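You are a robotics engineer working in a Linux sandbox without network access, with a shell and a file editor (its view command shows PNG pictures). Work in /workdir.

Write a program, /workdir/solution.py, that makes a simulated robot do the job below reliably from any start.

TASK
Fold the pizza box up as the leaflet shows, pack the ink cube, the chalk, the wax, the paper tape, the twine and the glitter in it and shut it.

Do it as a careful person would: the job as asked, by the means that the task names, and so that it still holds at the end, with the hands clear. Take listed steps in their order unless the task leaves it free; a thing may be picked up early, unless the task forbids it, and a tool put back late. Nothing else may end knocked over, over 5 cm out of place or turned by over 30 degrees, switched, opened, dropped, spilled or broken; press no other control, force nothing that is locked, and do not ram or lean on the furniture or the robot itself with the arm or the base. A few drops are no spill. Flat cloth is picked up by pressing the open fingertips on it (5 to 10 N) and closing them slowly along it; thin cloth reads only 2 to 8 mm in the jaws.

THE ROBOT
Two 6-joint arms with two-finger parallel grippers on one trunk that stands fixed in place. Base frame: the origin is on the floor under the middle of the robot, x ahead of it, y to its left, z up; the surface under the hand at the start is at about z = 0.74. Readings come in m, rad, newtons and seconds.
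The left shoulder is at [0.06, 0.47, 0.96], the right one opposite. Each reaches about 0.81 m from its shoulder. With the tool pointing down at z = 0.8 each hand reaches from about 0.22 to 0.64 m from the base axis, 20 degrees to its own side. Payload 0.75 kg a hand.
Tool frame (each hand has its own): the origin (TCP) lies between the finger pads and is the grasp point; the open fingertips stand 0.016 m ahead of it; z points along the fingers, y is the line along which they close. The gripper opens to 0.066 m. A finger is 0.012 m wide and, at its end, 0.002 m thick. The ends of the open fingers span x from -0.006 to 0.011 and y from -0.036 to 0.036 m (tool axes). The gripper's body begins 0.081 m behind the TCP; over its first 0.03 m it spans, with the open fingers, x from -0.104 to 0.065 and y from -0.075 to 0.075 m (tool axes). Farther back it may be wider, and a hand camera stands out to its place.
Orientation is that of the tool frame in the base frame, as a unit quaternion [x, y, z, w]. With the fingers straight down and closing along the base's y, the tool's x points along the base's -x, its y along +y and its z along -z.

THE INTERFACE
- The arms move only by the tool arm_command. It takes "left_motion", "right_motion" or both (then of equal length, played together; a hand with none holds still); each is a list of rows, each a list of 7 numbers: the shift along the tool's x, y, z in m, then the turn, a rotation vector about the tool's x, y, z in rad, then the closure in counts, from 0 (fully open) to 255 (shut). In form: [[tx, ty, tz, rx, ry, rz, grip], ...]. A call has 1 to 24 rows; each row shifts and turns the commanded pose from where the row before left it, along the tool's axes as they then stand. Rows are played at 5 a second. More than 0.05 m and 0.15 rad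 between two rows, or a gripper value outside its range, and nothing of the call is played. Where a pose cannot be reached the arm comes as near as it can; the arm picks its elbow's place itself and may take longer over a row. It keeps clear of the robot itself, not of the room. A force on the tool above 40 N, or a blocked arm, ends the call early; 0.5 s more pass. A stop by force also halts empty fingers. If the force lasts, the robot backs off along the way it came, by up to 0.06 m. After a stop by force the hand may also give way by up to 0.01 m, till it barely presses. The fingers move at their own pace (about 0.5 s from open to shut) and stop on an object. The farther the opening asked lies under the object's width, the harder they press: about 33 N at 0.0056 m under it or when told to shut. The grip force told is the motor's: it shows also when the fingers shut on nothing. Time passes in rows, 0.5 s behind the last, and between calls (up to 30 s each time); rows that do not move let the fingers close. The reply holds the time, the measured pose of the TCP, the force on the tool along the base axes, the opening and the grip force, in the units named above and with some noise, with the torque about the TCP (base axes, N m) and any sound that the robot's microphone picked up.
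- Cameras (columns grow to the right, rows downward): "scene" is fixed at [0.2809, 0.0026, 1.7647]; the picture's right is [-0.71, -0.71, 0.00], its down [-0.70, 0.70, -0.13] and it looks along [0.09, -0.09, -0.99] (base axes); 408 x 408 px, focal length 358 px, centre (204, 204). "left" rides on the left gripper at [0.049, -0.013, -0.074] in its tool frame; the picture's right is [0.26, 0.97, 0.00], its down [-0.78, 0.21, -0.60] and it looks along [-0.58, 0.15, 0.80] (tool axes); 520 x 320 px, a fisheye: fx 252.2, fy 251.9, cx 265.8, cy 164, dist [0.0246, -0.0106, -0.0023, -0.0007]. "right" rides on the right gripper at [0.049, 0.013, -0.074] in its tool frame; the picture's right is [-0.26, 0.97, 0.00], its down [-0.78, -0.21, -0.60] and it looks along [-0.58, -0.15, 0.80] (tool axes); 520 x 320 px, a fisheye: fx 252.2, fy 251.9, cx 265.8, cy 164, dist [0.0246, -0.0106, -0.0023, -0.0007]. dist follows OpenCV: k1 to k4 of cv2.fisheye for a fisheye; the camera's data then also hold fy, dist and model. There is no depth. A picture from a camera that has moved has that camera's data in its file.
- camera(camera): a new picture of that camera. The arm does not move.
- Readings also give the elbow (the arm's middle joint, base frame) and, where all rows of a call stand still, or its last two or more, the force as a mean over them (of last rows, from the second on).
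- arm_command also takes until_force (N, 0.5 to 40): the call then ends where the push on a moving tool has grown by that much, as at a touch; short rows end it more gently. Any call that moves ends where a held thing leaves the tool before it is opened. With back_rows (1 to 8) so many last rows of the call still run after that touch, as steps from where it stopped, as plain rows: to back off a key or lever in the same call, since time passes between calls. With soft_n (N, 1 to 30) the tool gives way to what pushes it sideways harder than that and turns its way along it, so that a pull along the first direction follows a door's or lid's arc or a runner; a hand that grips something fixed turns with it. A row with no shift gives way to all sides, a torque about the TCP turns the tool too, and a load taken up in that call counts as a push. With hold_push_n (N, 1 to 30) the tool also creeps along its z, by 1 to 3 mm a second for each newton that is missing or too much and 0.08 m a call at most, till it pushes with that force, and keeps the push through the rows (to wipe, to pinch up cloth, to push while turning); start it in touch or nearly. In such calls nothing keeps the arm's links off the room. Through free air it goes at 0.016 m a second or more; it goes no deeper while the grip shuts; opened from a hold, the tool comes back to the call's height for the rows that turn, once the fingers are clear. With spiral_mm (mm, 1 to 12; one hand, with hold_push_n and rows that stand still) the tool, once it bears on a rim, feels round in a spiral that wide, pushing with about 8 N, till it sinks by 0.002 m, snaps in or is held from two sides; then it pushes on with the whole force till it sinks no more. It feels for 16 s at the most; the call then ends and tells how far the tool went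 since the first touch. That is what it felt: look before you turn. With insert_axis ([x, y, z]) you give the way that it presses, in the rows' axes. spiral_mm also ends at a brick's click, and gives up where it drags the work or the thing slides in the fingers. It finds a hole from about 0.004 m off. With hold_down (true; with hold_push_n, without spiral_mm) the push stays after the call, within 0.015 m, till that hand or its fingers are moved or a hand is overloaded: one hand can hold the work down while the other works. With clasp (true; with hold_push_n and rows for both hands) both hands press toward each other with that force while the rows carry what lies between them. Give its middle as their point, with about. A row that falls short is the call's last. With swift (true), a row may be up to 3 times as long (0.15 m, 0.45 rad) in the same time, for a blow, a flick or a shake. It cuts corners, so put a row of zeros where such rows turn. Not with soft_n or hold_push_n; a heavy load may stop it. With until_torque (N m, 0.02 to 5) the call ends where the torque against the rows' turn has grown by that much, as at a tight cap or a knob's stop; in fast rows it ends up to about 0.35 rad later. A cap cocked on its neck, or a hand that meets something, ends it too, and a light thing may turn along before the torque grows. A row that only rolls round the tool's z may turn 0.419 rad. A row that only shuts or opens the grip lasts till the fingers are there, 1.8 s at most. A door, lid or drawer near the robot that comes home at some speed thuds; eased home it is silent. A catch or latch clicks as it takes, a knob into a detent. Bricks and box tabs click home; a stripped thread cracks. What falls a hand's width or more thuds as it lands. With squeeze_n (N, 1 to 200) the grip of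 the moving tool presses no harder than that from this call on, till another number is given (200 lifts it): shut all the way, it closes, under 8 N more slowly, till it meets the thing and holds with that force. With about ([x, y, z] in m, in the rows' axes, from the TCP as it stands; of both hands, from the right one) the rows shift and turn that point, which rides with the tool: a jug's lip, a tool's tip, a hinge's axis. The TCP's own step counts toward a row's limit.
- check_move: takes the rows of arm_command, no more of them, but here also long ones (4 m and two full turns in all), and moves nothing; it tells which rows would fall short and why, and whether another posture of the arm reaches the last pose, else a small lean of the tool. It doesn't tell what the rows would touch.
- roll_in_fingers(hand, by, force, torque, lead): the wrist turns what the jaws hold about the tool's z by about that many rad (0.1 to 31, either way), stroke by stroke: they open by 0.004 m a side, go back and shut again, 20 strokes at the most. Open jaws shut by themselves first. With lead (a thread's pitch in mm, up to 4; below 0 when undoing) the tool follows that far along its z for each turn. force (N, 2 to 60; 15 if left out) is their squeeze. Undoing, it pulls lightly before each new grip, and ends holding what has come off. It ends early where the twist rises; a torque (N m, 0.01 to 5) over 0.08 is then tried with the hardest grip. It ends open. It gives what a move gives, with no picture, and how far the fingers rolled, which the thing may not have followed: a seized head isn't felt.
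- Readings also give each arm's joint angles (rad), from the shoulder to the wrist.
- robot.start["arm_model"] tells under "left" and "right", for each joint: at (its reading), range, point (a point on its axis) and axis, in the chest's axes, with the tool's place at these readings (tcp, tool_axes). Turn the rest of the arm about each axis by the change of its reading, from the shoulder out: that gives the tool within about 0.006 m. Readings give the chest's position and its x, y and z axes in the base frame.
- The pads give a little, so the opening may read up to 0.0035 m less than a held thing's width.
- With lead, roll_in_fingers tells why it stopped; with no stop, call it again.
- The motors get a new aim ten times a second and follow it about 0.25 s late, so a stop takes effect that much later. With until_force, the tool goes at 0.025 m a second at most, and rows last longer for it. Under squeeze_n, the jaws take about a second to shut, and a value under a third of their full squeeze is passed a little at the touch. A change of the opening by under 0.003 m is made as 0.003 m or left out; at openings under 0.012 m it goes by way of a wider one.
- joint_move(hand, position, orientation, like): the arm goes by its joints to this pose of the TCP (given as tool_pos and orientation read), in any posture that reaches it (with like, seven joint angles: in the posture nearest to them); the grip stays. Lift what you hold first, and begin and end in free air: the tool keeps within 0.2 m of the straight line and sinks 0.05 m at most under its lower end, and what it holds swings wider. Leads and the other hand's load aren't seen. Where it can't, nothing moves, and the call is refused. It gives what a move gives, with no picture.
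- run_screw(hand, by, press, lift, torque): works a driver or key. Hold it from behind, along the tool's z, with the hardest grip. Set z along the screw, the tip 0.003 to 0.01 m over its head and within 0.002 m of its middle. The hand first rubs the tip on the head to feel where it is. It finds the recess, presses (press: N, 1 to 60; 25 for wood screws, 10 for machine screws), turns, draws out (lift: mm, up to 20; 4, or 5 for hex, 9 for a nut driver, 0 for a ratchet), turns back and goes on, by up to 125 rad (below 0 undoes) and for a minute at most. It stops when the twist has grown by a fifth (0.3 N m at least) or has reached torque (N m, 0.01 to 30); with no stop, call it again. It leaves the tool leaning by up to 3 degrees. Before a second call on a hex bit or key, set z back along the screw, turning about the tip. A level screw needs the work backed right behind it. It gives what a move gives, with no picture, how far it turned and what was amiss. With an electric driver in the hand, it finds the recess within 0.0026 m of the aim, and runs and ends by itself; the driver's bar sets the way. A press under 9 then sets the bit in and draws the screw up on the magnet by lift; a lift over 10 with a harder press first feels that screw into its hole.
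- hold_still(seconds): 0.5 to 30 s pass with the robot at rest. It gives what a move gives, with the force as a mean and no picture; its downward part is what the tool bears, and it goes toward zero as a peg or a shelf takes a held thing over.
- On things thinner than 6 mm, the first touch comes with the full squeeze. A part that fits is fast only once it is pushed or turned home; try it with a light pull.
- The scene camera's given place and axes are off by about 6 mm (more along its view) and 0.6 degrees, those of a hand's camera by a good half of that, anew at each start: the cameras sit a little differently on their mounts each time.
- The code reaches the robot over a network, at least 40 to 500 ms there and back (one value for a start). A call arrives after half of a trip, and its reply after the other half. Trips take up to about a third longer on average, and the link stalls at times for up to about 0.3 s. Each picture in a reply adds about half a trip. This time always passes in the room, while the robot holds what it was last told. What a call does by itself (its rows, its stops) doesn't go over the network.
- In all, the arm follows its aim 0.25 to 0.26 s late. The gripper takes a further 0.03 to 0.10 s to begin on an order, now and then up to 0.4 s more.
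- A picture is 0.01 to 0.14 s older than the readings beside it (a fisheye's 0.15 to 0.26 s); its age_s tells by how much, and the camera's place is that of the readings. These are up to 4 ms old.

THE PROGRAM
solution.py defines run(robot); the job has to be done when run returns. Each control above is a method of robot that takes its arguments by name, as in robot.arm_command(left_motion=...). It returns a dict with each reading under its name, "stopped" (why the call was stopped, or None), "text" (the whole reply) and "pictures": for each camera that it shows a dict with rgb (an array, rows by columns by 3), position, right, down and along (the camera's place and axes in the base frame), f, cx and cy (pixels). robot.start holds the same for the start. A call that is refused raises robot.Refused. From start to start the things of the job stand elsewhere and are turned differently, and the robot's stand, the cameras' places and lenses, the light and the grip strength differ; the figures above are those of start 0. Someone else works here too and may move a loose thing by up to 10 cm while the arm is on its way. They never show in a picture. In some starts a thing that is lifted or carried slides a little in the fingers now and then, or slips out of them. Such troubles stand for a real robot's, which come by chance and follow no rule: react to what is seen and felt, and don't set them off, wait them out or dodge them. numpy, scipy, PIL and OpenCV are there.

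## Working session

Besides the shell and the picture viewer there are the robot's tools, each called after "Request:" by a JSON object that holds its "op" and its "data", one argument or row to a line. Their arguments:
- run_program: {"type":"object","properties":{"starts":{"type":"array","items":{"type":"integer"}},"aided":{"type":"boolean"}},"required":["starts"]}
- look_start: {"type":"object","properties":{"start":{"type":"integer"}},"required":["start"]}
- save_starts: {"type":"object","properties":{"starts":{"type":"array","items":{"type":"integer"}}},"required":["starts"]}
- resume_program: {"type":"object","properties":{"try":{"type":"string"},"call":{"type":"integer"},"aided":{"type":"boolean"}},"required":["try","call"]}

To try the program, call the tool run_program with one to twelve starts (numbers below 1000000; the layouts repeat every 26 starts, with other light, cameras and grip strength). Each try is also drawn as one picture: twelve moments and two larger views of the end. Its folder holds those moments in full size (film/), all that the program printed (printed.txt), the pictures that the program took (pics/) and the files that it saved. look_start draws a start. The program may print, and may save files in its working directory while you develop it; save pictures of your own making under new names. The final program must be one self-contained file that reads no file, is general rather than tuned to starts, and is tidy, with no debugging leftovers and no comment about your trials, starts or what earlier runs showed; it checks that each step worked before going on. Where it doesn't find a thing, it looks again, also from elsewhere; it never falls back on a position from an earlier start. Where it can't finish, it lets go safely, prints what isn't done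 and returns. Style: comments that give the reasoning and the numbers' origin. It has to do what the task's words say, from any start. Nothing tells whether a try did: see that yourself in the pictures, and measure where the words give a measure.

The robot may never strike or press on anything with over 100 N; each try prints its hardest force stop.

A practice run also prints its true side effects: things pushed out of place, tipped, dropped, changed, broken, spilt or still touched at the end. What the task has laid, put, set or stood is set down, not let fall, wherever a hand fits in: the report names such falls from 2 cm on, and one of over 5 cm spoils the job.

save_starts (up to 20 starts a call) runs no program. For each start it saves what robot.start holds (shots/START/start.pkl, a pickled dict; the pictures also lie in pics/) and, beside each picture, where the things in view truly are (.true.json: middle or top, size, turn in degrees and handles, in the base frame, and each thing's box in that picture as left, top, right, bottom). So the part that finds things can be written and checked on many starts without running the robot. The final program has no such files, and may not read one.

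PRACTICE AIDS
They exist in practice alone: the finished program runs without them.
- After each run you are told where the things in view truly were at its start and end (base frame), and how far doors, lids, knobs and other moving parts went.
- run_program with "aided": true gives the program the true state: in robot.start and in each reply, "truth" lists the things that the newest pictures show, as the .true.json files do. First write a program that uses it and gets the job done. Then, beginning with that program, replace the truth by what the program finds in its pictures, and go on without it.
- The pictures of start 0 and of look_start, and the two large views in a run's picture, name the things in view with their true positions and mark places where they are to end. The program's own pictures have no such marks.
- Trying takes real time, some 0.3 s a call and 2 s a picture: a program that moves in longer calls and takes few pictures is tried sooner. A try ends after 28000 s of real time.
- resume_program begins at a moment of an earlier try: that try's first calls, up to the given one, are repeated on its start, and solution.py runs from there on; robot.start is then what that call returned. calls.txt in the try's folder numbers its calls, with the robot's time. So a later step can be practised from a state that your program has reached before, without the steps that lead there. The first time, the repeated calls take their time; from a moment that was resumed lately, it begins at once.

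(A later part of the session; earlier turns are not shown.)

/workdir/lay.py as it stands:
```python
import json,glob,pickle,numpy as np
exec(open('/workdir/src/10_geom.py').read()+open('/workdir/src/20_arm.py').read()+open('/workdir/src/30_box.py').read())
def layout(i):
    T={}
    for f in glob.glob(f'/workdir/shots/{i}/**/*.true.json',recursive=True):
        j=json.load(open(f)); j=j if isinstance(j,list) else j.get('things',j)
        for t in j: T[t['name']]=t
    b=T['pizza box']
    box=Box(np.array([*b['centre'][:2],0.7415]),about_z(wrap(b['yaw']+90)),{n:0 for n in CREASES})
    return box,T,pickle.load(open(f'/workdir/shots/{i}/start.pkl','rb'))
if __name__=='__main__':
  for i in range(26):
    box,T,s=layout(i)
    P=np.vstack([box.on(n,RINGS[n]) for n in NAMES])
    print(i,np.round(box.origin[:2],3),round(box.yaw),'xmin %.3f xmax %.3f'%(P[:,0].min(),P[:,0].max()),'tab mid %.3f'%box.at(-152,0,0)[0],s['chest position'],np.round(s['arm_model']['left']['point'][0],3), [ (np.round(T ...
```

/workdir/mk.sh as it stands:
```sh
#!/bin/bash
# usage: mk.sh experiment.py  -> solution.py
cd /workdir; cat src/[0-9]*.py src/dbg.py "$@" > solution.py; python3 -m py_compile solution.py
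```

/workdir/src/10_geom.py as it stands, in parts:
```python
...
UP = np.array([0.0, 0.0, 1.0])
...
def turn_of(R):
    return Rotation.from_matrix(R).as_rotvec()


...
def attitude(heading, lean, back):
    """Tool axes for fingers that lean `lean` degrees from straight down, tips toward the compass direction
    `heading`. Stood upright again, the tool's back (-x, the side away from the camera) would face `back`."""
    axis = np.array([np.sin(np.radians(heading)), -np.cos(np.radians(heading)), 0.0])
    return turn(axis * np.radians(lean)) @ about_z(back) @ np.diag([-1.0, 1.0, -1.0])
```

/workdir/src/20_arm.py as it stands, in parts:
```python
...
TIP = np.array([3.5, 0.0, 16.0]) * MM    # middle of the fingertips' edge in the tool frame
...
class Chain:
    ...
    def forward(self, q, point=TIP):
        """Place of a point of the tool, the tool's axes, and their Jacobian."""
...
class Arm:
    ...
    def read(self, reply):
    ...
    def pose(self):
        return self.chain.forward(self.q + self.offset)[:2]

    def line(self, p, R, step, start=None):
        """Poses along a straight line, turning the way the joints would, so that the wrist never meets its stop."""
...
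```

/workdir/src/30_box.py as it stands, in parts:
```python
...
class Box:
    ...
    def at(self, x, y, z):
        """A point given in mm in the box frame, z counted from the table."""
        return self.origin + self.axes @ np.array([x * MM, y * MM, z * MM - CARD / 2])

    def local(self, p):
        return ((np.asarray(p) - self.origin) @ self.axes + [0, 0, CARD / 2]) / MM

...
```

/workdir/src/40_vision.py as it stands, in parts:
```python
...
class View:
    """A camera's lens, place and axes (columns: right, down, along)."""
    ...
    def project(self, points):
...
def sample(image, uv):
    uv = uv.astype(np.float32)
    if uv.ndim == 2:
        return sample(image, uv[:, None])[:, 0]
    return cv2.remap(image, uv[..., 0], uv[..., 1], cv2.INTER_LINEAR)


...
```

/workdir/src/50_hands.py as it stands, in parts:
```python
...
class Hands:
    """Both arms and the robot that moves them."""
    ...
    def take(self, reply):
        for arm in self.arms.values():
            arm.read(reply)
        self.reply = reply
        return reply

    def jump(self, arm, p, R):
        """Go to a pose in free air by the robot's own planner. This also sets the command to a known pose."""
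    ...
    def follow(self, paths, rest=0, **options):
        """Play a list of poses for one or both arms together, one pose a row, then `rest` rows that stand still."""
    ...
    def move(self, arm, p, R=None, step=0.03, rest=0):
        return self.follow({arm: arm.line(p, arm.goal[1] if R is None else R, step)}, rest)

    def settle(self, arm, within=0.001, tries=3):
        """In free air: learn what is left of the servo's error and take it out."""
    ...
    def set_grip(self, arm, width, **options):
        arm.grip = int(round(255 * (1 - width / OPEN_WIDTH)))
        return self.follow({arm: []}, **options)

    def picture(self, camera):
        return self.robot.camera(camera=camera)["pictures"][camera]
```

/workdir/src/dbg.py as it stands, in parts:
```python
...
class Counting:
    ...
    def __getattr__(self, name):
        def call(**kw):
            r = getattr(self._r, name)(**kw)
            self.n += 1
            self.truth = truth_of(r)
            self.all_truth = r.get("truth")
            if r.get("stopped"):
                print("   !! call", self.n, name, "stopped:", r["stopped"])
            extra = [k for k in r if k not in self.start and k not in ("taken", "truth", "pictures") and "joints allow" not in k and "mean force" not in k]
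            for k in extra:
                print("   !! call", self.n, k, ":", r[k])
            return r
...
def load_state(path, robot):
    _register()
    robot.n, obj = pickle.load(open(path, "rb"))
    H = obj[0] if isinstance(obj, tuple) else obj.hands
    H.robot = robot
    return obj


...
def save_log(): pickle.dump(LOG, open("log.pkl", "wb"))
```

```bash
cd /workdir && python3 - <<'E'
import cv2,numpy as np,glob
ims=[]
for i in (6,20,9,16):
    f=glob.glob(f'shots/{i}/**/*scene.png',recursive=True)[0]
    im=cv2.imread(f); im=np.clip(255*(im/255.)**0.6,0,255).astype('u1')
    ims.append(cv2.resize(im,None,fx=1.6,fy=1.6,interpolation=cv2.INTER_CUBIC))
cv2.imwrite('v/m.png',np.vstack([np.hstack(ims[:2]),np.hstack(ims[2:])]))
E
```

```text
(no output)
```

View /workdir/v/m.png

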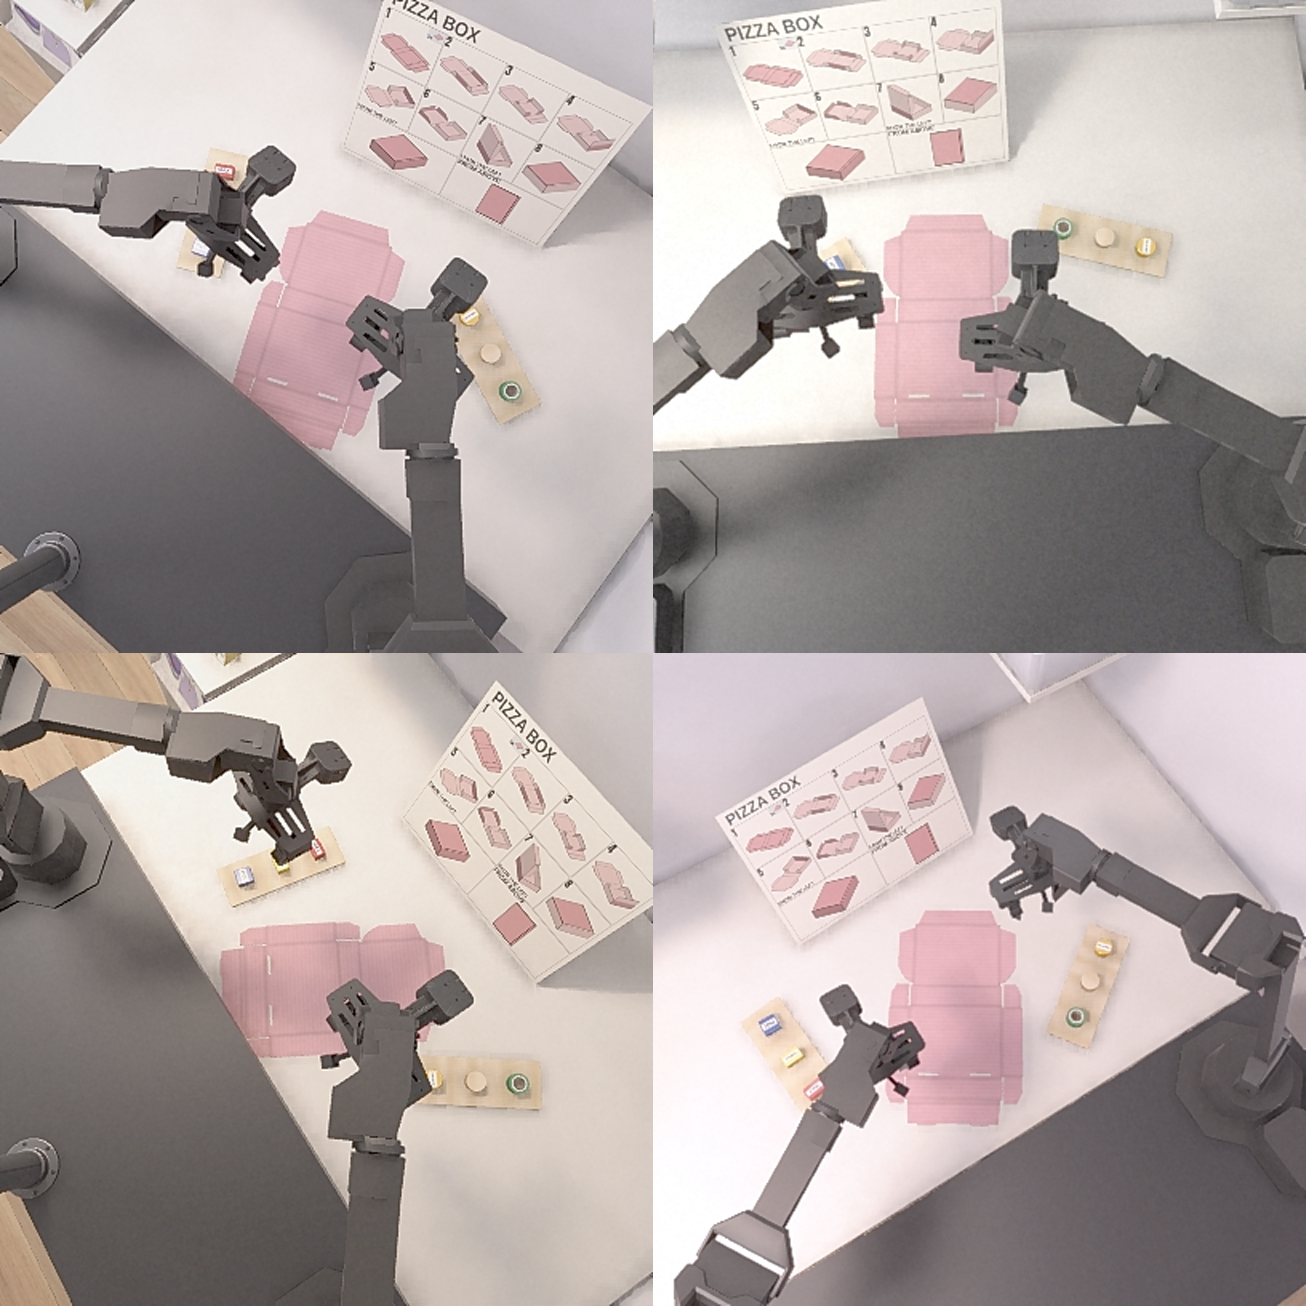

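```bash
cd /workdir && cat > ex/e3.py <<'E'
def run(robot):
    robot = Counting(robot)
    H, E = load_state("/workdir/runs/010_start0/ready.pkl", robot); L, R = H.left, H.right
    for a in (L, R): a.wanted = a.q.copy()
    box = E.box()
    def tip(): 
        p, R_ = L.pose(); return box.local(p + R_[:, 1] * np.sign(R_[:, 1] @ box.axes[:, 1]) * L.opening / 2)
    def st(tag): print(tag, tip(), L.force, robot.truth.get("side+"), robot.truth.get("box")[:2])
    def go(p, step=0.004, **k): H.move(L, p - out * 0.033, A, step=step, **k)
    H.follow({R: [(R.pose()[0], R.goal[1], -UP * f) for f in (8, 12, 15)]}); print(box.local(R.pose()[0]), R.force)
    H.move(L, box.at(0, 135, 30)); H.set_grip(L, 0.066)
    def P(th, r, off): 
        t = np.radians(th); return box.at(0, 86.5 + r * np.cos(t) + off * np.sin(t), z0 + r * np.sin(t) - off * np.cos(t))
    def F(th, n, fx): 
        t = np.radians(th); return box.axes @ [fx, -np.cos(t) * n, 0]
    for lean, N, fx in ((25, 18, 0), (25, 12, 5), (10, 12, 0), (50, 12, 0)):
        print("=====", lean, N, fx)
        A = attitude(box.yaw - 90, lean, box.yaw)
        out = A[:, 1] * np.sign(A[:, 1] @ box.axes[:, 1])
        go(box.at(0, 134, 15), 0.02); go(box.at(0, 132, 6), 0.02); H.settle(L)
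        for z in (3, 1, 0):
            go(box.at(0, 132, z))
        z0 = tip()[2]; st("table")
        H.follow({L: [(P(0, 41, 0) - out * 0.033, A, F(0, n, fx * n / N) - UP * 2) for n in np.linspace(0, N, 7)]}); st("push")
        r = tip()[1] - 86.5
        last = 0
        for th in range(4, 60, 2):
            H.follow({L: [(P(th, r, 0) - out * 0.033, A, F(th, N, fx))]})
            if tip()[1] < 86.5 + r * np.cos(np.radians(th)) - 6 and robot.truth.get("side+") < last: st(th); break
            if th % 4 == 0 or robot.truth.get("side+") > 9: st(th)
            last = robot.truth.get("side+")
        go(box.at(0, 134, 40)); st("off")
    save_log()
E
./mk.sh ex/e3.py
```

```text
(no output)
```

Request:
{"op": "resume_program", "data": {
  "try": "010_start0",
  "call": 59,
  "aided": true
}}

```text
start 0: the program ran to its end; ended at 176 s after 74 calls; force stops 0; side effects: kit box is still touched; picture: runs/017_start0/film.png
truly, at the start (base frame, m): pizza box middle [0.36, -0.014, 0.741], turned -94.0 degrees; ink cube middle [0.562, 0.249, 0.757], turned 103.0 degrees; pizza box inside top [0.361, -0.014, 0.743], turned -94.0 degrees; chalk middle [0.491, 0.226, 0.757], turned 108.0 degrees; wax middle [0.42, 0.203, 0.757], turned 113.0 degrees; paper tape middle [0.436, -0.245, 0.757], turned 116.0 degrees; twine middle [0.372, -0.283, 0.757], turned 121.0 degrees; glitter middle [0.307, -0.321, 0.757], turned 126.0 degrees; pizza box right side middle [0.353, -0.12, 0.741], turned to 0.0 degrees (shut 90.0, open 0.0); pizza box right back ear middle [0.441, -0.125, 0.741], turned to 0.0 degrees (shut 90.0, open 0.0); second narrow board middle [0.372, -0.283, 0.744], turned 121.0 degrees; pizza box right front ear middle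 [0.263, -0.114, 0.741], turned to 0.0 degrees (shut 90.0, open 0.0); pizza box right lid wing middle [0.528, -0.121, 0.741], turned to 0.0 degrees (shut 90.0, open 0.0); pizza box back wall middle [0.448, -0.02, 0.741], turned to -0.0 degrees (shut 90.0, open 0.0); pizza box left side middle [0.366, 0.092, 0.741], turned to 0.0 degrees (shut 90.0, open 0.0); pizza box left front ear middle [0.277, 0.097, 0.741], turned to 0.0 degrees (shut 90.0, open 0.0)
truly, at the end (base frame, m): pizza box middle [0.368, -0.017, 0.741], turned -97.0 degrees; ink cube middle [0.562, 0.249, 0.757], turned 103.0 degrees; pizza box inside top [0.37, -0.017, 0.743], turned -97.0 degrees; chalk middle [0.491, 0.226, 0.757], turned 108.0 degrees; wax middle [0.42, 0.203, 0.757], turned 113.0 degrees; paper tape middle [0.436, -0.245, 0.757], turned 116.0 degrees; twine middle [0.372, -0.283, 0.757], turned 121.0 degrees; glitter middle [0.307, -0.321, 0.757], turned 126.0 degrees; pizza box right side middle [0.356, -0.122, 0.742], turned to 0.2 degrees (shut 90.0, open 0.0); pizza box left side middle [0.38, 0.083, 0.756], turned to 45.6 degrees (shut 90.0, open 0.0); pizza box right back ear middle [0.444, -0.132, 0.742], turned to 0.2 degrees (shut 90.0, open 0.0); pizza box back wall middle [0.457, -0.027, 0.741], turned to 0.2 degrees (shut 90.0, open 0.0); pizza box left front ear middle [0.291, 0.093, 0.755], turned to -0.0 degrees (shut 90.0, open 0.0); pizza box right front ear middle [0.267, -0.112, 0.742], turned to 0.0 degrees (shut 90.0, open 0.0); pizza box front wall middle [0.28, -0.007, 0.742], turned to 0.0 degrees (shut 90.0, open 0.0); pizza box left back ear middle [0.467, 0.072, 0.755], turned to 0.1 degrees (shut 90.0, open 0.0)
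truly, parts that move: pizza box right side turns from 90 (shut) to 0 (open) degrees: 0 at the start, 0 to 0.2 on the way, 0.2 at the end; pizza box right back ear turns from 90 (shut) to 0 (open) degrees: 0 at the start, 0 to 0.2 on the way, 0.2 at the end; pizza box right front ear turns from 90 (shut) to 0 (open) degrees: 0 at the start, 0 to 0 on the way, 0 at the end; pizza box right lid wing turns from 90 (shut) to 0 (open) degrees: 0 at the start, 0 to 0 on the way, 0 at the end; pizza box back wall turns from 90 (shut) to 0 (open) degrees: -0 at the start, -0 to 0.2 on the way, 0.2 at the end; pizza box left side turns from 90 (shut) to 0 (open) degrees: 0 at the start, 0 to 80.8 on the way, 45.6 at the end; pizza box left front ear turns from 90 (shut) to 0 (open) degrees: 0 at the start, 0 to 0 on the way, -0 at the end; pizza box left back ear turns from 90 (shut) to 0 (open) degrees: 0 at the start, 0 to 0.1 on the way, 0.1 at the end
.5 (0.367, -0.017)
18 [-10.7  76.   41.6] [ 0.8 -0.6 -0.6] 36.2 (0.367, -0.017)
off [ -0.6 133.8  40.8] [ 7.1 -8.9 -6.4] 31.8 (0.367, -0.017)
===== 25 12 5
table [ -0.4 131.2   1.7] [ 1.2  0.1 11.7] 31.8 (0.367, -0.017)
push [  5.6 106.9   9. ] [-1.   1.9 -1.7] 38.1 (0.367, -0.017)
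4 [11.3 92.2 16.6] [-10.9  16.8   2.7] 68.1 (0.367, -0.017)
6 [11.6 91.3 17.1] [ 3.9  1.8 -7.4] 70.6 (0.367, -0.017)
8 [11.6 91.2 17.4] [ -0.8   4.4 -10.7] 71.3 (0.367, -0.017)
10 [11.7 91.1 17.6] [  0.    4.4 -11.5] 71.7 (0.367, -0.017)
12 [11.9 91.1 17.7] [ -1.1   6.4 -11.2] 72.4 (0.367, -0.017)
14 [12.1 91.1 17.9] [ -2.3   6.3 -12.5] 72.8 (0.367, -0.017)
16 [12.2 91.2 18.1] [ -1.4   5.5 -11.9] 72.8 (0.367, -0.017)
18 [12.3 91.1 18.5] [ -0.6   5.5 -12.9] 73.0 (0.367, -0.017)
20 [12.5 91.1 18.9] [  1.2   3.2 -14.4] 73.1 (0.367, -0.017)
22 [12.3 91.1 19.1] [  1.1   4.4 -13.8] 73.5 (0.367, -0.017)
24 [12.3 90.9 19.6] [  1.    3.7 -13.1] 74.3 (0.367, -0.017)
26 [12.6 90.7 19.9] [  0.3   3.1 -12.6] 75.0 (0.367, -0.017)
28 [12.7 90.7 20.2] [ -0.3   4.1 -12.6] 75.4 (0.367, -0.017)
30 [12.9 90.8 20.9] [  0.3   4.1 -14. ] 75.6 (0.367, -0.017)
32 [12.8 91.1 21.3] [  1.9   1.2 -12.5] 75.6 (0.367, -0.017)
34 [13.  91.  21.8] [  2.1   2.1 -12.1] 75.9 (0.367, -0.017)
36 [13.3 90.9 22.1] [  0.8   3.6 -12.4] 76.6 (0.367, -0.017)
38 [13.8 90.7 24.1] [ -1.2   4.7 -10.9] 78.9 (0.367, -0.017)
40 [14.  90.6 24.4] [ -0.3   2.9 -12.5] 79.0 (0.368, -0.017)
42 [13.9 90.4 24.7] [  1.1   2.1 -11.2] 79.6 (0.368, -0.017)
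44 [14.1 90.2 25.1] [ -0.4   2.9 -11.6] 80.3 (0.368, -0.017)
46 [14.5 89.9 25.6] [  2.6   1.4 -11.4] 80.8 (0.368, -0.017)
48 [14.6 90.3 25.8] [  1.1   3.  -11.5] 80.0 (0.368, -0.017)
off [ -1.9 133.   40.3] [ 6.3 -6.8 -6.9] 45.6 (0.368, -0.017)
===== 10 12 0
table [  1.2 130.5   1. ] [ 4.1 -3.7  7.8] 45.5 (0.368, -0.017)
push [-6.9 99.9  5. ] [-4.   7.4  2.7] 55.9 (0.368, -0.017)
4 [-2.  87.3  5.6] [-15.1  29.2   6.9] 80.1 (0.368, -0.017)
6 [-1.5 87.   5.5] [-14.4  29.2   6.3] 80.1 (0.368, -0.017)
8 [-1.2 86.8  5.4] [-10.   23.3   4.4] 80.1 (0.368, -0.017)
10 [-1.1 86.7  5.4] [-10.   21.8   3.9] 80.0 (0.368, -0.017)
off [ -1.5 133.   39.9] [ 7.3 -7.7 -6.8] 45.6 (0.368, -0.017)
===== 50 12 0
table [  1.  130.9   2.5] [-4.6  4.1 11.1] 45.6 (0.368, -0.017)
push [-11.5 104.7  10.2] [ 0.2  0.  -6.2] 45.6 (0.368, -0.017)
4 [-3.9 91.4 10.9] [-5.5 14.2  6.7] 67.4 (0.368, -0.017)
6 [-3.6 91.  10.9] [-0.3  6.4 -9.4] 67.0 (0.368, -0.017)
off [  0.2 134.2  39.8] [ 6.3 -5.7 -7.4] 45.6 (0.368, -0.017)
```

```bash
cd /workdir && head -20 runs/017_start0/printed.txt
```

```text
[  4.4 -43.9   3.4] [-2.8 -2.8 28.5]
===== 25 18 0
table [ -1.1 131.3   1.7] [-8.7  9.   8.4] 0.0 (0.361, -0.012)
push [  3.8 125.3   1.7] [-8.8 29.3  6. ] 0.0 (0.363, -0.014)
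4 [  6.4 123.9   4. ] [ 1.8 20.8 -9.2] 3.6 (0.365, -0.015)
8 [  8.8 122.9   8.1] [ 3.6 18.  -8.8] 9.6 (0.366, -0.016)
10 [  9.3 122.3  10.2] [ 1.9 17.6 -7.9] 12.8 (0.366, -0.017)
12 [ 10.3 120.7  14.5] [-1.2 19.6 -8. ] 19.6 (0.367, -0.017)
14 [ 10.2 117.2  22.1] [-3.1 19.9 -1.2] 31.6 (0.367, -0.017)
16 [ 8.3 93.2 40.8] [2.5 7.1 2.7] 76.5 (0.367, -0.017)
18 [-10.7  76.   41.6] [ 0.8 -0.6 -0.6] 36.2 (0.367, -0.017)
off [ -0.6 133.8  40.8] [ 7.1 -8.9 -6.4] 31.8 (0.367, -0.017)
===== 25 12 5
table [ -0.4 131.2   1.7] [ 1.2  0.1 11.7] 31.8 (0.367, -0.017)
push [  5.6 106.9   9. ] [-1.   1.9 -1.7] 38.1 (0.367, -0.017)
4 [11.3 92.2 16.6] [-10.9  16.8   2.7] 68.1 (0.367, -0.017)
6 [11.6 91.3 17.1] [ 3.9  1.8 -7.4] 70.6 (0.367, -0.017)
8 [11.6 91.2 17.4] [ -0.8   4.4 -10.7] 71.3 (0.367, -0.017)
10 [11.7 91.1 17.6] [  0.    4.4 -11.5] 71.7 (0.367, -0.017)
12 [11.9 91.1 17.7] [ -1.1   6.4 -11.2] 72.4 (0.367, -0.017)
```

```bash
cd /workdir && tail -1 runs/017_start0/calls.txt; cat > ex/e3.py <<'E'
def run(robot):
    robot = Counting(robot)
    H, E = load_state("/workdir/runs/010_start0/ready.pkl", robot); L, R = H.left, H.right
    H.take(robot.start)
    for a in (L, R): a.wanted = a.q.copy()
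    E.mean[E.POSE] += [0.008, -0.003, 0, 0, 0, np.radians(-3)]
    box = E.box()
    A = attitude(box.yaw - 90, 45, box.yaw)
    H.jump(L, box.at(0, 150, 60), A); H.set_grip(L, 0)
    def st(tag): print(tag, box.local(L.pose()[0]), L.force, robot.truth.get("side+"), robot.truth.get("box")[:2])
    def P(th, r, off): 
        t = np.radians(th); return box.at(0, 86.5 + r * np.cos(t) + off * np.sin(t), 1.5 + r * np.sin(t) - off * np.cos(t))
    H.move(L, box.at(0, 135, 15)); H.move(L, P(30, 30, 3.5))
    H.follow({L: [(P(t, 30, 3.5), A, UP * 0) for t in np.arange(30, 81, 10)]}); st(80)
    last = 80
    for top in (100, 120, 140, 160, 175):
        def F(t): return box.axes @ [0, -np.sin(np.radians(t)), np.cos(np.radians(t))] * 4
        H.follow({L: [(P(t, 30, 3.5), A, F(t)) for t in np.arange(last, top + 1, 5)]}); st(top)
        if top == 140: H.picture("left"); H.picture("right")
        last = top - 70
        H.follow({L: [(P(t, 30, 3.5), A, UP * 0) for t in np.arange(top, last - 1, -10)]}); st("back")
        robot.hold_still(seconds=10); st("10 s")
    H.move(L, box.at(0, 135, 40)); st("off")
    for i in range(3): robot.hold_still(seconds=30); st("30 s")
    H.picture("left"); H.picture("right"); H.picture("scene")
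E
./mk.sh ex/e3.py
```

```text
133 175.9 s arm_command
```

Request:
{"op": "resume_program", "data": {
  "try": "017_start0",
  "call": 133,
  "aided": true
}}

```text
start 0: the program ran to its end; ended at 362 s after 29 calls; force stops 1, the hardest at 40 N; side effects: kit box is still touched; picture: runs/018_start0/film.png
truly, at the start (base frame, m): pizza box middle [0.36, -0.014, 0.741], turned -94.0 degrees; ink cube middle [0.562, 0.249, 0.757], turned 103.0 degrees; pizza box inside top [0.361, -0.014, 0.743], turned -94.0 degrees; chalk middle [0.491, 0.226, 0.757], turned 108.0 degrees; wax middle [0.42, 0.203, 0.757], turned 113.0 degrees; paper tape middle [0.436, -0.245, 0.757], turned 116.0 degrees; twine middle [0.372, -0.283, 0.757], turned 121.0 degrees; glitter middle [0.307, -0.321, 0.757], turned 126.0 degrees; pizza box right side middle [0.353, -0.12, 0.741], turned to 0.0 degrees (shut 90.0, open 0.0); pizza box right back ear middle [0.441, -0.125, 0.741], turned to 0.0 degrees (shut 90.0, open 0.0); second narrow board middle [0.372, -0.283, 0.744], turned 121.0 degrees; pizza box right front ear middle [0.263, -0.114, 0.741], turned to 0.0 degrees (shut 90.0, open 0.0); pizza box right lid wing middle [0.528, -0.121, 0.741], turned to 0.0 degrees (shut 90.0, open 0.0); pizza box back wall middle [0.448, -0.02, 0.741], turned to -0.0 degrees (shut 90.0, open 0.0); pizza box left side middle [0.366, 0.092, 0.741], turned to 0.0 degrees (shut 90.0, open 0.0); pizza box left front ear middle [0.277, 0.097, 0.741], turned to 0.0 degrees (shut 90.0, open 0.0)
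truly, at the end (base frame, m): pizza box middle [0.37, -0.017, 0.741], turned -97.0 degrees; ink cube middle [0.562, 0.249, 0.757], turned 103.0 degrees; pizza box inside top [0.372, -0.017, 0.743], turned -97.0 degrees; chalk middle [0.491, 0.226, 0.757], turned 108.0 degrees; wax middle [0.421, 0.19, 0.757], turned 114.0 degrees; paper tape middle [0.436, -0.245, 0.757], turned 116.0 degrees; twine middle [0.372, -0.283, 0.757], turned 121.0 degrees; glitter middle [0.307, -0.321, 0.757], turned 126.0 degrees; pizza box right side middle [0.357, -0.122, 0.742], turned to 0.2 degrees (shut 90.0, open 0.0); pizza box left side middle [0.381, 0.07, 0.761], turned to 87.8 degrees (shut 90.0, open 0.0); pizza box right back ear middle [0.445, -0.133, 0.742], turned to 0.2 degrees (shut 90.0, open 0.0); pizza box back wall middle [0.458, -0.028, 0.742], turned to 0.1 degrees (shut 90.0, open 0.0); pizza box left back ear middle [0.465, 0.073, 0.76], turned to -37.6 degrees (shut 90.0, open 0.0); pizza box left front ear middle [0.299, 0.095, 0.76], turned to -37.6 degrees (shut 90.0, open 0.0); pizza box right front ear middle [0.268, -0.111, 0.742], turned to 0.0 degrees (shut 90.0, open 0.0); pizza box front wall middle [0.282, -0.006, 0.742], turned to 0.1 degrees (shut 90.0, open 0.0)
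truly, parts that move: pizza box right side turns from 90 (shut) to 0 (open) degrees: 0 at the start, 0 to 0.3 on the way, 0.2 at the end; pizza box right back ear turns from 90 (shut) to 0 (open) degrees: 0 at the start, 0 to 0.3 on the way, 0.2 at the end; pizza box right front ear turns from 90 (shut) to 0 (open) degrees: 0 at the start, 0 to 0 on the way, 0 at the end; pizza box right lid wing turns from 90 (shut) to 0 (open) degrees: 0 at the start, 0 to 0 on the way, 0 at the end; pizza box back wall turns from 90 (shut) to 0 (open) degrees: -0 at the start, -0 to 0.2 on the way, 0.1 at the end; pizza box left side turns from 90 (shut) to 0 (open) degrees: 0 at the start, 0 to 159.1 on the way, 87.8 at the end; pizza box left front ear turns from 90 (shut) to 0 (open) degrees: 0 at the start, -76.2 to 0 on the way, -37.6 at the end; pizza box left back ear turns from 90 (shut) to 0 (open) degrees: 0 at the start, -76.2 to 0.1 on the way, -37.6 at the end
80 [  0.4 101.5  27.1] [-0.5  2.8 -6.7] 66.4 (0.368, -0.017)
100 [ 1.3 87.4 31.4] [-7.1  9.3  6.2] 94.7 (0.368, -0.017)
back [ -0.6 115.1  12.1] [ 1.3 -1.3  5. ] 49.5 (0.368, -0.017)
10 s [ -0.6 115.1  12.1] [ 1.3 -1.3  5. ] 49.5 (0.368, -0.016)
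120 [ 3.2 79.9 25.4] [-4.5  9.7  5.8] 113.3 (0.368, -0.016)
back [  1.3 110.2  19.8] [ 0.5 -1.9  3.1] 57.3 (0.368, -0.016)
10 s [  1.3 110.2  19.8] [ 0.5 -1.9  3.1] 57.3 (0.369, -0.016)
140 [ 2.6 70.5 21.1] [-5.4 10.4  9.6] 136.1 (0.369, -0.016)
back [  0.5 102.   28.3] [ 7.9 -6.2 -8. ] 72.1 (0.369, -0.016)
10 s [  0.5 102.   28.3] [ 7.9 -6.2 -8. ] 72.0 (0.369, -0.016)
160 [-0.6 65.2 17.9] [-14.1  21.9  26.7] 148.2 (0.369, -0.016)
back [ 0.8 91.2 30.3] [ 7.6 -7.2 -6.8] 88.3 (0.369, -0.016)
10 s [ 0.8 91.2 30.3] [ 7.6 -7.2 -6.8] 87.4 (0.369, -0.016)
   !! call 79 arm_command stopped: stopped in row 18 (left hand): the force on the tool passed its limit at 40 N (the readings are from after the stop); the commanded pose is now the measured one
   !! call 79 stops so far : 1, the hardest at 40 N
   !! call 79 stopped in row 18 (left hand) : the force on the tool passed its limit at 40 N (the readings are from after the stop); the commanded pose is now the measured one
175 [-1.7 62.  13.8] [-1.9  2.9  3.7] 159.1 (0.369, -0.017)
   !! call 80 stops so far : 1, the hardest at 40 N
back [ 2.  85.3 49.1] [ 7.3 -6.9 -8.4] 87.9 (0.37, -0.017)
   !! call 81 stops so far : 1, the hardest at 40 N
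10 s [ 2.  85.3 49.1] [ 7.3 -6.9 -8.4] 87.9 (0.37, -0.017)
   !! call 82 stops so far : 1, the hardest at 40 N
off [  2.3 140.   56.4] [ 7.1 -5.4 -6.9] 87.9 (0.37, -0.017)
   !! call 83 stops so far : 1, the hardest at 40 N
30 s [  2.3 140.   56.4] [ 7.1 -5.4 -6.9] 87.9 (0.37, -0.017)
   !! call 84 stops so far : 1, the hardest at 40 N
30 s [  2.3 140.   56.4] [ 7.1 -5.4 -6.9] 87.9 (0.37, -0.017)
   !! call 85 stops so far : 1, the hardest at 40 N
30 s [  2.3 140.   56.4] [ 7.1 -5.4 -6.9] 87.9 (0.37, -0.017)
```

```bash
cd /workdir && sed -i 's/and "mean force" not in k\]/and "mean force" not in k and "stop" not in k]/' src/dbg.py && cat > ex/e3.py <<'E'
def run(robot):
    robot = Counting(robot)
    H, E = load_state("/workdir/runs/010_start0/ready.pkl", robot); L, R = H.left, H.right
    for a in (L, R): a.wanted = a.q.copy()
    box = E.box()
    def tip(): 
        p, R_ = L.pose(); return box.local(p + R_[:, 1] * np.sign(R_[:, 1] @ box.axes[:, 1]) * L.opening / 2)
    def st(tag): print(tag, tip(), L.force, robot.truth.get("side+"), robot.truth.get("box")[:2])
    def go(p, step=0.004, **k): H.move(L, p - out * 0.033, A, step=step, **k)
    H.follow({R: [(R.pose()[0], R.goal[1], -UP * f) for f in (8, 12, 15)]}); print(box.local(R.pose()[0]), R.force)
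    H.move(L, box.at(0, 135, 30)); H.set_grip(L, 0.066)
    def P(th, r, off): 
        t = np.radians(th); return box.at(0, 86.5 + r * np.cos(t) + off * np.sin(t), z0 + r * np.sin(t) - off * np.cos(t))
    def F(th, n, fx): 
        t = np.radians(th); return box.axes @ [fx, -np.cos(t) * n, 0]
    for lean, N, fx in ((5, 8, 0), (8, 8, 0), (12, 8, 0)):
        print("=====", lean, N, fx)
        A = attitude(box.yaw - 90, lean, box.yaw)
        out = A[:, 1] * np.sign(A[:, 1] @ box.axes[:, 1])
        go(box.at(0, 134, 15), 0.02); go(box.at(0, 132, 6), 0.02); H.settle(L)
        for z in (3, 1, 0, -1):
            go(box.at(0, 132, z))
        z0 = tip()[2]; st("table")
        H.follow({L: [(P(0, 41, 0) - out * 0.033, A, F(0, n, fx * n / N) - UP * 1) for n in np.linspace(0, N, 7)]}); st("push")
        r = tip()[1] - 86.5
        last = 0
        for th in range(3, 60, 3):
            H.follow({L: [(P(th, r, 0) - out * 0.033, A, F(th, N, fx))]}); st(th)
            if robot.truth.get("side+") < last - 1 or robot.truth.get("side+") > 17: break
            last = robot.truth.get("side+")
        H.follow({L: [(P(th, r, 0) - out * 0.033, A, UP * 0)]})
        go(box.at(0, 134, 20)); st("off")
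    save_log()
E
./mk.sh ex/e3.py
```

```text
(no output)
```

Request:
{"op": "resume_program", "data": {
  "try": "010_start0",
  "call": 59,
  "aided": true
}}

```text
start 0: the program ran to its end; ended at 153 s after 60 calls; force stops 0; side effects: kit box is still touched; picture: runs/019_start0/film.png
truly, at the start (base frame, m): pizza box middle [0.36, -0.014, 0.741], turned -94.0 degrees; ink cube middle [0.562, 0.249, 0.757], turned 103.0 degrees; pizza box inside top [0.361, -0.014, 0.743], turned -94.0 degrees; chalk middle [0.491, 0.226, 0.757], turned 108.0 degrees; wax middle [0.42, 0.203, 0.757], turned 113.0 degrees; paper tape middle [0.436, -0.245, 0.757], turned 116.0 degrees; twine middle [0.372, -0.283, 0.757], turned 121.0 degrees; glitter middle [0.307, -0.321, 0.757], turned 126.0 degrees; pizza box right side middle [0.353, -0.12, 0.741], turned to 0.0 degrees (shut 90.0, open 0.0); pizza box right back ear middle [0.441, -0.125, 0.741], turned to 0.0 degrees (shut 90.0, open 0.0); second narrow board middle [0.372, -0.283, 0.744], turned 121.0 degrees; pizza box right front ear middle [0.263, -0.114, 0.741], turned to 0.0 degrees (shut 90.0, open 0.0); pizza box right lid wing middle [0.528, -0.121, 0.741], turned to 0.0 degrees (shut 90.0, open 0.0); pizza box back wall middle [0.448, -0.02, 0.741], turned to -0.0 degrees (shut 90.0, open 0.0); pizza box left side middle [0.366, 0.092, 0.741], turned to 0.0 degrees (shut 90.0, open 0.0); pizza box left front ear middle [0.277, 0.097, 0.741], turned to 0.0 degrees (shut 90.0, open 0.0)
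truly, at the end (base frame, m): pizza box middle [0.365, -0.015, 0.741], turned -95.0 degrees; ink cube middle [0.562, 0.249, 0.757], turned 103.0 degrees; pizza box inside top [0.367, -0.015, 0.743], turned -95.0 degrees; chalk middle [0.491, 0.226, 0.757], turned 108.0 degrees; wax middle [0.42, 0.203, 0.757], turned 113.0 degrees; paper tape middle [0.436, -0.245, 0.757], turned 116.0 degrees; twine middle [0.372, -0.283, 0.757], turned 121.0 degrees; glitter middle [0.307, -0.321, 0.757], turned 126.0 degrees; pizza box left side middle [0.375, 0.091, 0.743], turned to 3.6 degrees (shut 90.0, open 0.0); pizza box right side middle [0.355, -0.12, 0.742], turned to 0.2 degrees (shut 90.0, open 0.0); pizza box left front ear middle [0.286, 0.099, 0.743], turned to 0.0 degrees (shut 90.0, open 0.0); pizza box right back ear middle [0.443, -0.128, 0.742], turned to 0.2 degrees (shut 90.0, open 0.0); pizza box back wall middle [0.453, -0.023, 0.741], turned to 0.2 degrees (shut 90.0, open 0.0); pizza box left back ear middle [0.463, 0.082, 0.743], turned to 0.2 degrees (shut 90.0, open 0.0); pizza box right front ear middle [0.265, -0.112, 0.742], turned to 0.0 degrees (shut 90.0, open 0.0); pizza box front wall middle [0.277, -0.006, 0.742], turned to 0.0 degrees (shut 90.0, open 0.0)
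truly, parts that move: pizza box right side turns from 90 (shut) to 0 (open) degrees: 0 at the start, 0 to 0.2 on the way, 0.2 at the end; pizza box right back ear turns from 90 (shut) to 0 (open) degrees: 0 at the start, 0 to 0.2 on the way, 0.2 at the end; pizza box right front ear turns from 90 (shut) to 0 (open) degrees: 0 at the start, 0 to 0 on the way, 0 at the end; pizza box right lid wing turns from 90 (shut) to 0 (open) degrees: 0 at the start, 0 to 0 on the way, 0 at the end; pizza box back wall turns from 90 (shut) to 0 (open) degrees: -0 at the start, -0 to 0.2 on the way, 0.2 at the end; pizza box left side turns from 90 (shut) to 0 (open) degrees: 0 at the start, -0.1 to 18.1 on the way, 3.6 at the end; pizza box left front ear turns from 90 (shut) to 0 (open) degrees: 0 at the start, 0 to 0 on the way, 0 at the end; pizza box left back ear turns from 90 (shut) to 0 (open) degrees: 0 at the start, 0 to 0.2 on the way, 0.2 at the end
[  4.4 -44.2   3.1] [-6.3 -3.  28.1]
===== 5 8 0
table [ -1.3 130.9   0.7] [-2.5  2.5  6.6] 0.0 (0.361, -0.012)
push [  0.3 127.3   0.7] [-7.4 20.2  8.5] -0.1 (0.361, -0.012)
3 [  1.4 126.7   0.8] [ 7.8  1.7 -8.6] 0.0 (0.362, -0.013)
6 [  1.7 126.3   1.2] [  4.8   3.5 -10.1] 0.9 (0.362, -0.013)
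9 [  2.1 126.2   3. ] [  3.9   6.7 -11.8] 3.4 (0.362, -0.013)
12 [  2.3 126.    5.4] [  0.4   8.  -11.9] 7.2 (0.362, -0.013)
15 [  2.4 126.1   6.8] [-0.9 11.1 -9.9] 9.0 (0.362, -0.013)
18 [  2.6 125.8   8.6] [  1.8   8.9 -10.8] 11.7 (0.363, -0.013)
21 [  2.7 125.5  10.1] [  0.8   9.1 -12. ] 13.9 (0.363, -0.013)
24 [  2.7 124.6  12.5] [  2.6   6.3 -11.1] 17.6 (0.363, -0.013)
off [ -1.7 132.5  18. ] [  7.8 -11.8  -4.8] 2.3 (0.363, -0.013)
===== 8 8 0
table [  0.6 132.2   0.9] [-6.8  9.9  6.4] 2.3 (0.363, -0.013)
push [  0.7 126.1   0.8] [-5.5 15.7  6.9] 1.9 (0.363, -0.013)
3 [  1.4 125.7   1.8] [ 2.4  8.2 -6.9] 3.4 (0.363, -0.013)
6 [  1.9 125.6   2.6] [ 4.2  4.4 -9. ] 4.1 (0.363, -0.014)
9 [  2.2 125.5   4.1] [ 1.5  7.  -8.6] 6.6 (0.364, -0.014)
12 [  2.6 125.2   6.4] [ 0.4  9.9 -9.2] 10.2 (0.364, -0.014)
15 [  2.6 124.6   9.1] [  2.3   8.2 -11.1] 14.1 (0.364, -0.014)
18 [  2.6 124.3  10.4] [ -0.1   9.  -11.1] 16.0 (0.364, -0.014)
21 [  2.7 124.   11.4] [ -0.4  10.  -10.7] 17.7 (0.364, -0.014)
off [ -1.4 133.8  21. ] [  8.5 -10.3  -5.3] 2.9 (0.364, -0.014)
===== 12 8 0
table [ -2.  131.6   0.9] [-0.6  0.7 10.7] 2.9 (0.364, -0.014)
push [ -0.2 125.6   1. ] [-5.7 13.9  6.7] 2.7 (0.364, -0.014)
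3 [  0.  125.5   1.5] [-8.8 20.5  4.8] 3.3 (0.364, -0.014)
6 [  0.7 125.3   1.9] [ 0.9  8.4 -8.9] 3.9 (0.364, -0.014)
9 [  0.9 125.    4. ] [ -0.8  10.3 -10. ] 7.1 (0.365, -0.014)
12 [  1.2 124.7   6.2] [-2.3 11.3 -8.2] 10.2 (0.365, -0.014)
15 [  1.4 124.4   7.7] [  0.5   9.6 -10.3] 12.6 (0.365, -0.015)
18 [  1.5 124.2   9. ] [ -1.5  10.3 -10.5] 14.7 (0.365, -0.015)
21 [  1.8 123.9  10.4] [-1.5  9.9 -9.9] 16.5 (0.365, -0.015)
24 [  2.  123.5  11.3] [ -1.6   9.5 -10.4] 18.1 (0.365, -0.015)
off [ -0.4 132.3  19.7] [  8.4 -10.7  -5.8] 3.6 (0.365, -0.015)
```

```bash
cd /workdir && python3 -c "import mujoco" ; cat > ex/e4.py <<'E'
import re
def run(robot):
    H = Hands(robot); L, R = H.left, H.right
    H.jump(R, np.array([0.3, -0.4, 0.93]), attitude(0, 0, 0))
    def probe(A, start, way, grip):
        lo, step = 0.0, 0.008
        for _ in range(2):
            p0, R0, _ = L.chain.forward(L.command, np.zeros(3))
            rows = []
            for i in range(24):
                p1 = start + way * (lo + step * i) - A @ TIP
                rows.append([*map(float, R0.T @ (p1 - p0)), *map(float, turn_of(R0.T @ A)), grip]); p0, R0 = p1, A
            t = robot.check_move(left_motion=rows)["text"]
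            m = re.findall(r"\(row (\d+): ([^;)]*)", t)
            if not m: return np.full(3, np.nan)
            if "body" not in m[0][1]: print(t); return np.full(3, np.nan)
            lo += step * (int(m[0][0]) - 2); step = 0.0005
        return (start + way * lo) * 1000
    for width in (0.066, 0):
      for back in ((-90, 0, -180) if width else (-90,)):
        A = attitude(0, 0, back)
        H.jump(L, np.array([0.33, 0.1, 0.85]), A); H.set_grip(L, width)
        print(width, back, "top", probe(A, np.array([0.1, 0.1, 0.9]), -UP, L.grip))
        print([(int(z * 1000), round(probe(A, np.array([0.31, 0.1, z]), np.array([-1.0, 0, 0]), L.grip)[0], 1)) for z in np.arange(0.83, 0.689, -0.01)])
E
./mk.sh ex/e4.py
```

```text
(no output)
```

Request:
{"op": "run_program", "data": {
  "starts": [0],
  "aided": true
}}

```text
start 0: the program ran to its end; ended at 39 s after 137 calls; force stops 0; side effects: none; picture: runs/020_start0/film.png
truly, at the start (base frame, m): pizza box middle [0.36, -0.014, 0.741], turned -94.0 degrees; ink cube middle [0.562, 0.249, 0.757], turned 103.0 degrees; pizza box inside top [0.361, -0.014, 0.743], turned -94.0 degrees; chalk middle [0.491, 0.226, 0.757], turned 108.0 degrees; wax middle [0.42, 0.203, 0.757], turned 113.0 degrees; paper tape middle [0.436, -0.245, 0.757], turned 116.0 degrees; twine middle [0.372, -0.283, 0.757], turned 121.0 degrees; glitter middle [0.307, -0.321, 0.757], turned 126.0 degrees; pizza box right side middle [0.353, -0.12, 0.741], turned to 0.0 degrees (shut 90.0, open 0.0); pizza box right back ear middle [0.441, -0.125, 0.741], turned to 0.0 degrees (shut 90.0, open 0.0); second narrow board middle [0.372, -0.283, 0.744], turned 121.0 degrees; pizza box right front ear middle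 [0.263, -0.114, 0.741], turned to 0.0 degrees (shut 90.0, open 0.0); pizza box right lid wing middle [0.528, -0.121, 0.741], turned to 0.0 degrees (shut 90.0, open 0.0); pizza box back wall middle [0.448, -0.02, 0.741], turned to -0.0 degrees (shut 90.0, open 0.0); pizza box left side middle [0.366, 0.092, 0.741], turned to 0.0 degrees (shut 90.0, open 0.0); pizza box left front ear middle [0.277, 0.097, 0.741], turned to 0.0 degrees (shut 90.0, open 0.0)
truly, at the end (base frame, m): pizza box middle [0.36, -0.014, 0.741], turned -94.0 degrees; ink cube middle [0.562, 0.249, 0.757], turned 103.0 degrees; pizza box inside top [0.361, -0.014, 0.743], turned -94.0 degrees; chalk middle [0.491, 0.226, 0.757], turned 108.0 degrees; wax middle [0.42, 0.203, 0.757], turned 113.0 degrees; paper tape middle [0.436, -0.245, 0.757], turned 116.0 degrees; twine middle [0.372, -0.283, 0.757], turned 121.0 degrees; glitter middle [0.307, -0.321, 0.757], turned 126.0 degrees; pizza box left side middle [0.366, 0.092, 0.741], turned to 0.0 degrees (shut 90.0, open 0.0); pizza box left front ear middle [0.277, 0.097, 0.741], turned to 0.0 degrees (shut 90.0, open 0.0); pizza box front wall middle [0.271, -0.008, 0.741], turned to -0.0 degrees (shut 90.0, open 0.0); pizza box left back ear middle [0.454, 0.086, 0.741], turned to 0.0 degrees (shut 90.0, open 0.0); pizza box wall top middle [0.248, -0.007, 0.741], turned to -0.0 degrees (shut 90.0, open 0.0); pizza box inner wall middle [0.226, -0.006, 0.741], turned to 0.0 degrees (shut 90.0, open 0.0); pizza box back wall middle [0.448, -0.02, 0.741], turned to -0.0 degrees (shut 90.0, open 0.0); first narrow board middle [0.491, 0.226, 0.744], turned 108.0 degrees
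truly, parts that move: pizza box right side turns from 90 (shut) to 0 (open) degrees: 0 at the start, 0 to 0 on the way, 0 at the end; pizza box right back ear turns from 90 (shut) to 0 (open) degrees: 0 at the start, 0 to 0 on the way, 0 at the end; pizza box right front ear turns from 90 (shut) to 0 (open) degrees: 0 at the start, 0 to 0 on the way, 0 at the end; pizza box right lid wing turns from 90 (shut) to 0 (open) degrees: 0 at the start, 0 to 0 on the way, 0 at the end; pizza box back wall turns from 90 (shut) to 0 (open) degrees: -0 at the start, -0 to -0 on the way, -0 at the end; pizza box left side turns from 90 (shut) to 0 (open) degrees: 0 at the start, 0 to 0 on the way, 0 at the end; pizza box left front ear turns from 90 (shut) to 0 (open) degrees: 0 at the start, 0 to 0 on the way, 0 at the end; pizza box left back ear turns from 90 (shut) to 0 (open) degrees: 0 at the start, 0 to 0 on the way, 0 at the end
0.066 -90 top [100.  100.  836.5]
[(830, np.float64(212.5)), (820, np.float64(216.5)), (809, np.float64(221.5)), (799, np.float64(225.0)), (789, np.float64(229.0)), (779, np.float64(232.5)), (769, np.float64(234.0)), (759, np.float64(235.5)), (749, np.float64(237.0)), (739, np.float64(250.0)), (729, np.float64(250.5)), (719, np.float64(250.5)), (709, np.float64(250.5)), (699, np.float64(250.5)), (689, np.float64(250.5))]
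0.066 0 top [100.  100.  836.5]
[(830, np.float64(181.0)), (820, np.float64(184.0)), (809, np.float64(185.0)), (799, np.float64(187.0)), (789, np.float64(189.0)), (779, np.float64(193.0)), (769, np.float64(200.0)), (759, np.float64(200.0)), (749, np.float64(204.0)), (739, np.float64(233.0)), (729, np.float64(237.0)), (719, np.float64(237.0)), (709, np.float64(237.0)), (699, np.float64(237.0)), (689, np.float64(238.5))]
0.066 -180 top [100.  100.  836.5]
[(830, np.float64(182.5)), (820, np.float64(185.5)), (809, np.float64(189.0)), (799, np.float64(193.5)), (789, np.float64(197.0)), (779, np.float64(201.0)), (769, np.float64(204.5)), (759, np.float64(205.5)), (749, np.float64(205.5)), (739, np.float64(205.0)), (729, np.float64(217.0)), (719, np.float64(285.5)), (709, np.float64(288.5)), (699, np.float64(294.5)), (689, np.float64(294.5))]
0 -90 top [100.  100.  836.5]
[(830, np.float64(177.5)), (820, np.float64(182.5)), (809, np.float64(186.5)), (799, np.float64(192.0)), (789, np.float64(195.5)), (779, np.float64(199.0)), (769, np.float64(200.5)), (759, np.float64(201.0)), (749, np.float64(201.0)), (739, np.float64(250.0)), (729, np.float64(250.5)), (719, np.float64(250.5)), (709, np.float64(250.5)), (699, np.float64(250.5)), (689, np.float64(250.5))]
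```

```bash
cd /workdir && cat > an6.py <<'E'
from lay import *
exec(open('/workdir/src/40_vision.py').read())
ims=[]
for i in range(26):
    box,T,s=layout(i)
    v=View(s['pictures']['scene'])
    xs=0.85-np.arange(0,290)*0.0025; ys=0.45-np.arange(360)*0.0025
    P=np.stack([*np.meshgrid(xs,ys,indexing='ij'),np.full((290,360),0.74)],-1)
    im=sample(s['pictures']['scene']['rgb'][...,::-1].copy(),v.project(P))
    im=np.clip(255*(im/255.)**1.5,0,255).astype('u1')
    for x in (0.6,0.7): cv2.line(im,(0,int((0.85-x)/0.0025)),(359,int((0.85-x)/0.0025)),(255,128,0),1)
    cv2.putText(im,str(i),(3,280),0,0.8,(0,0,255),2); ims.append(im)
ims+= [ims[0]*0]*4
cv2.imwrite('v/m.png',np.vstack([np.hstack(ims[i:i+5]) for i in range(0,30,5)])[:-0 or None])
E
python3 an6.py
```

```text
(no output)
```

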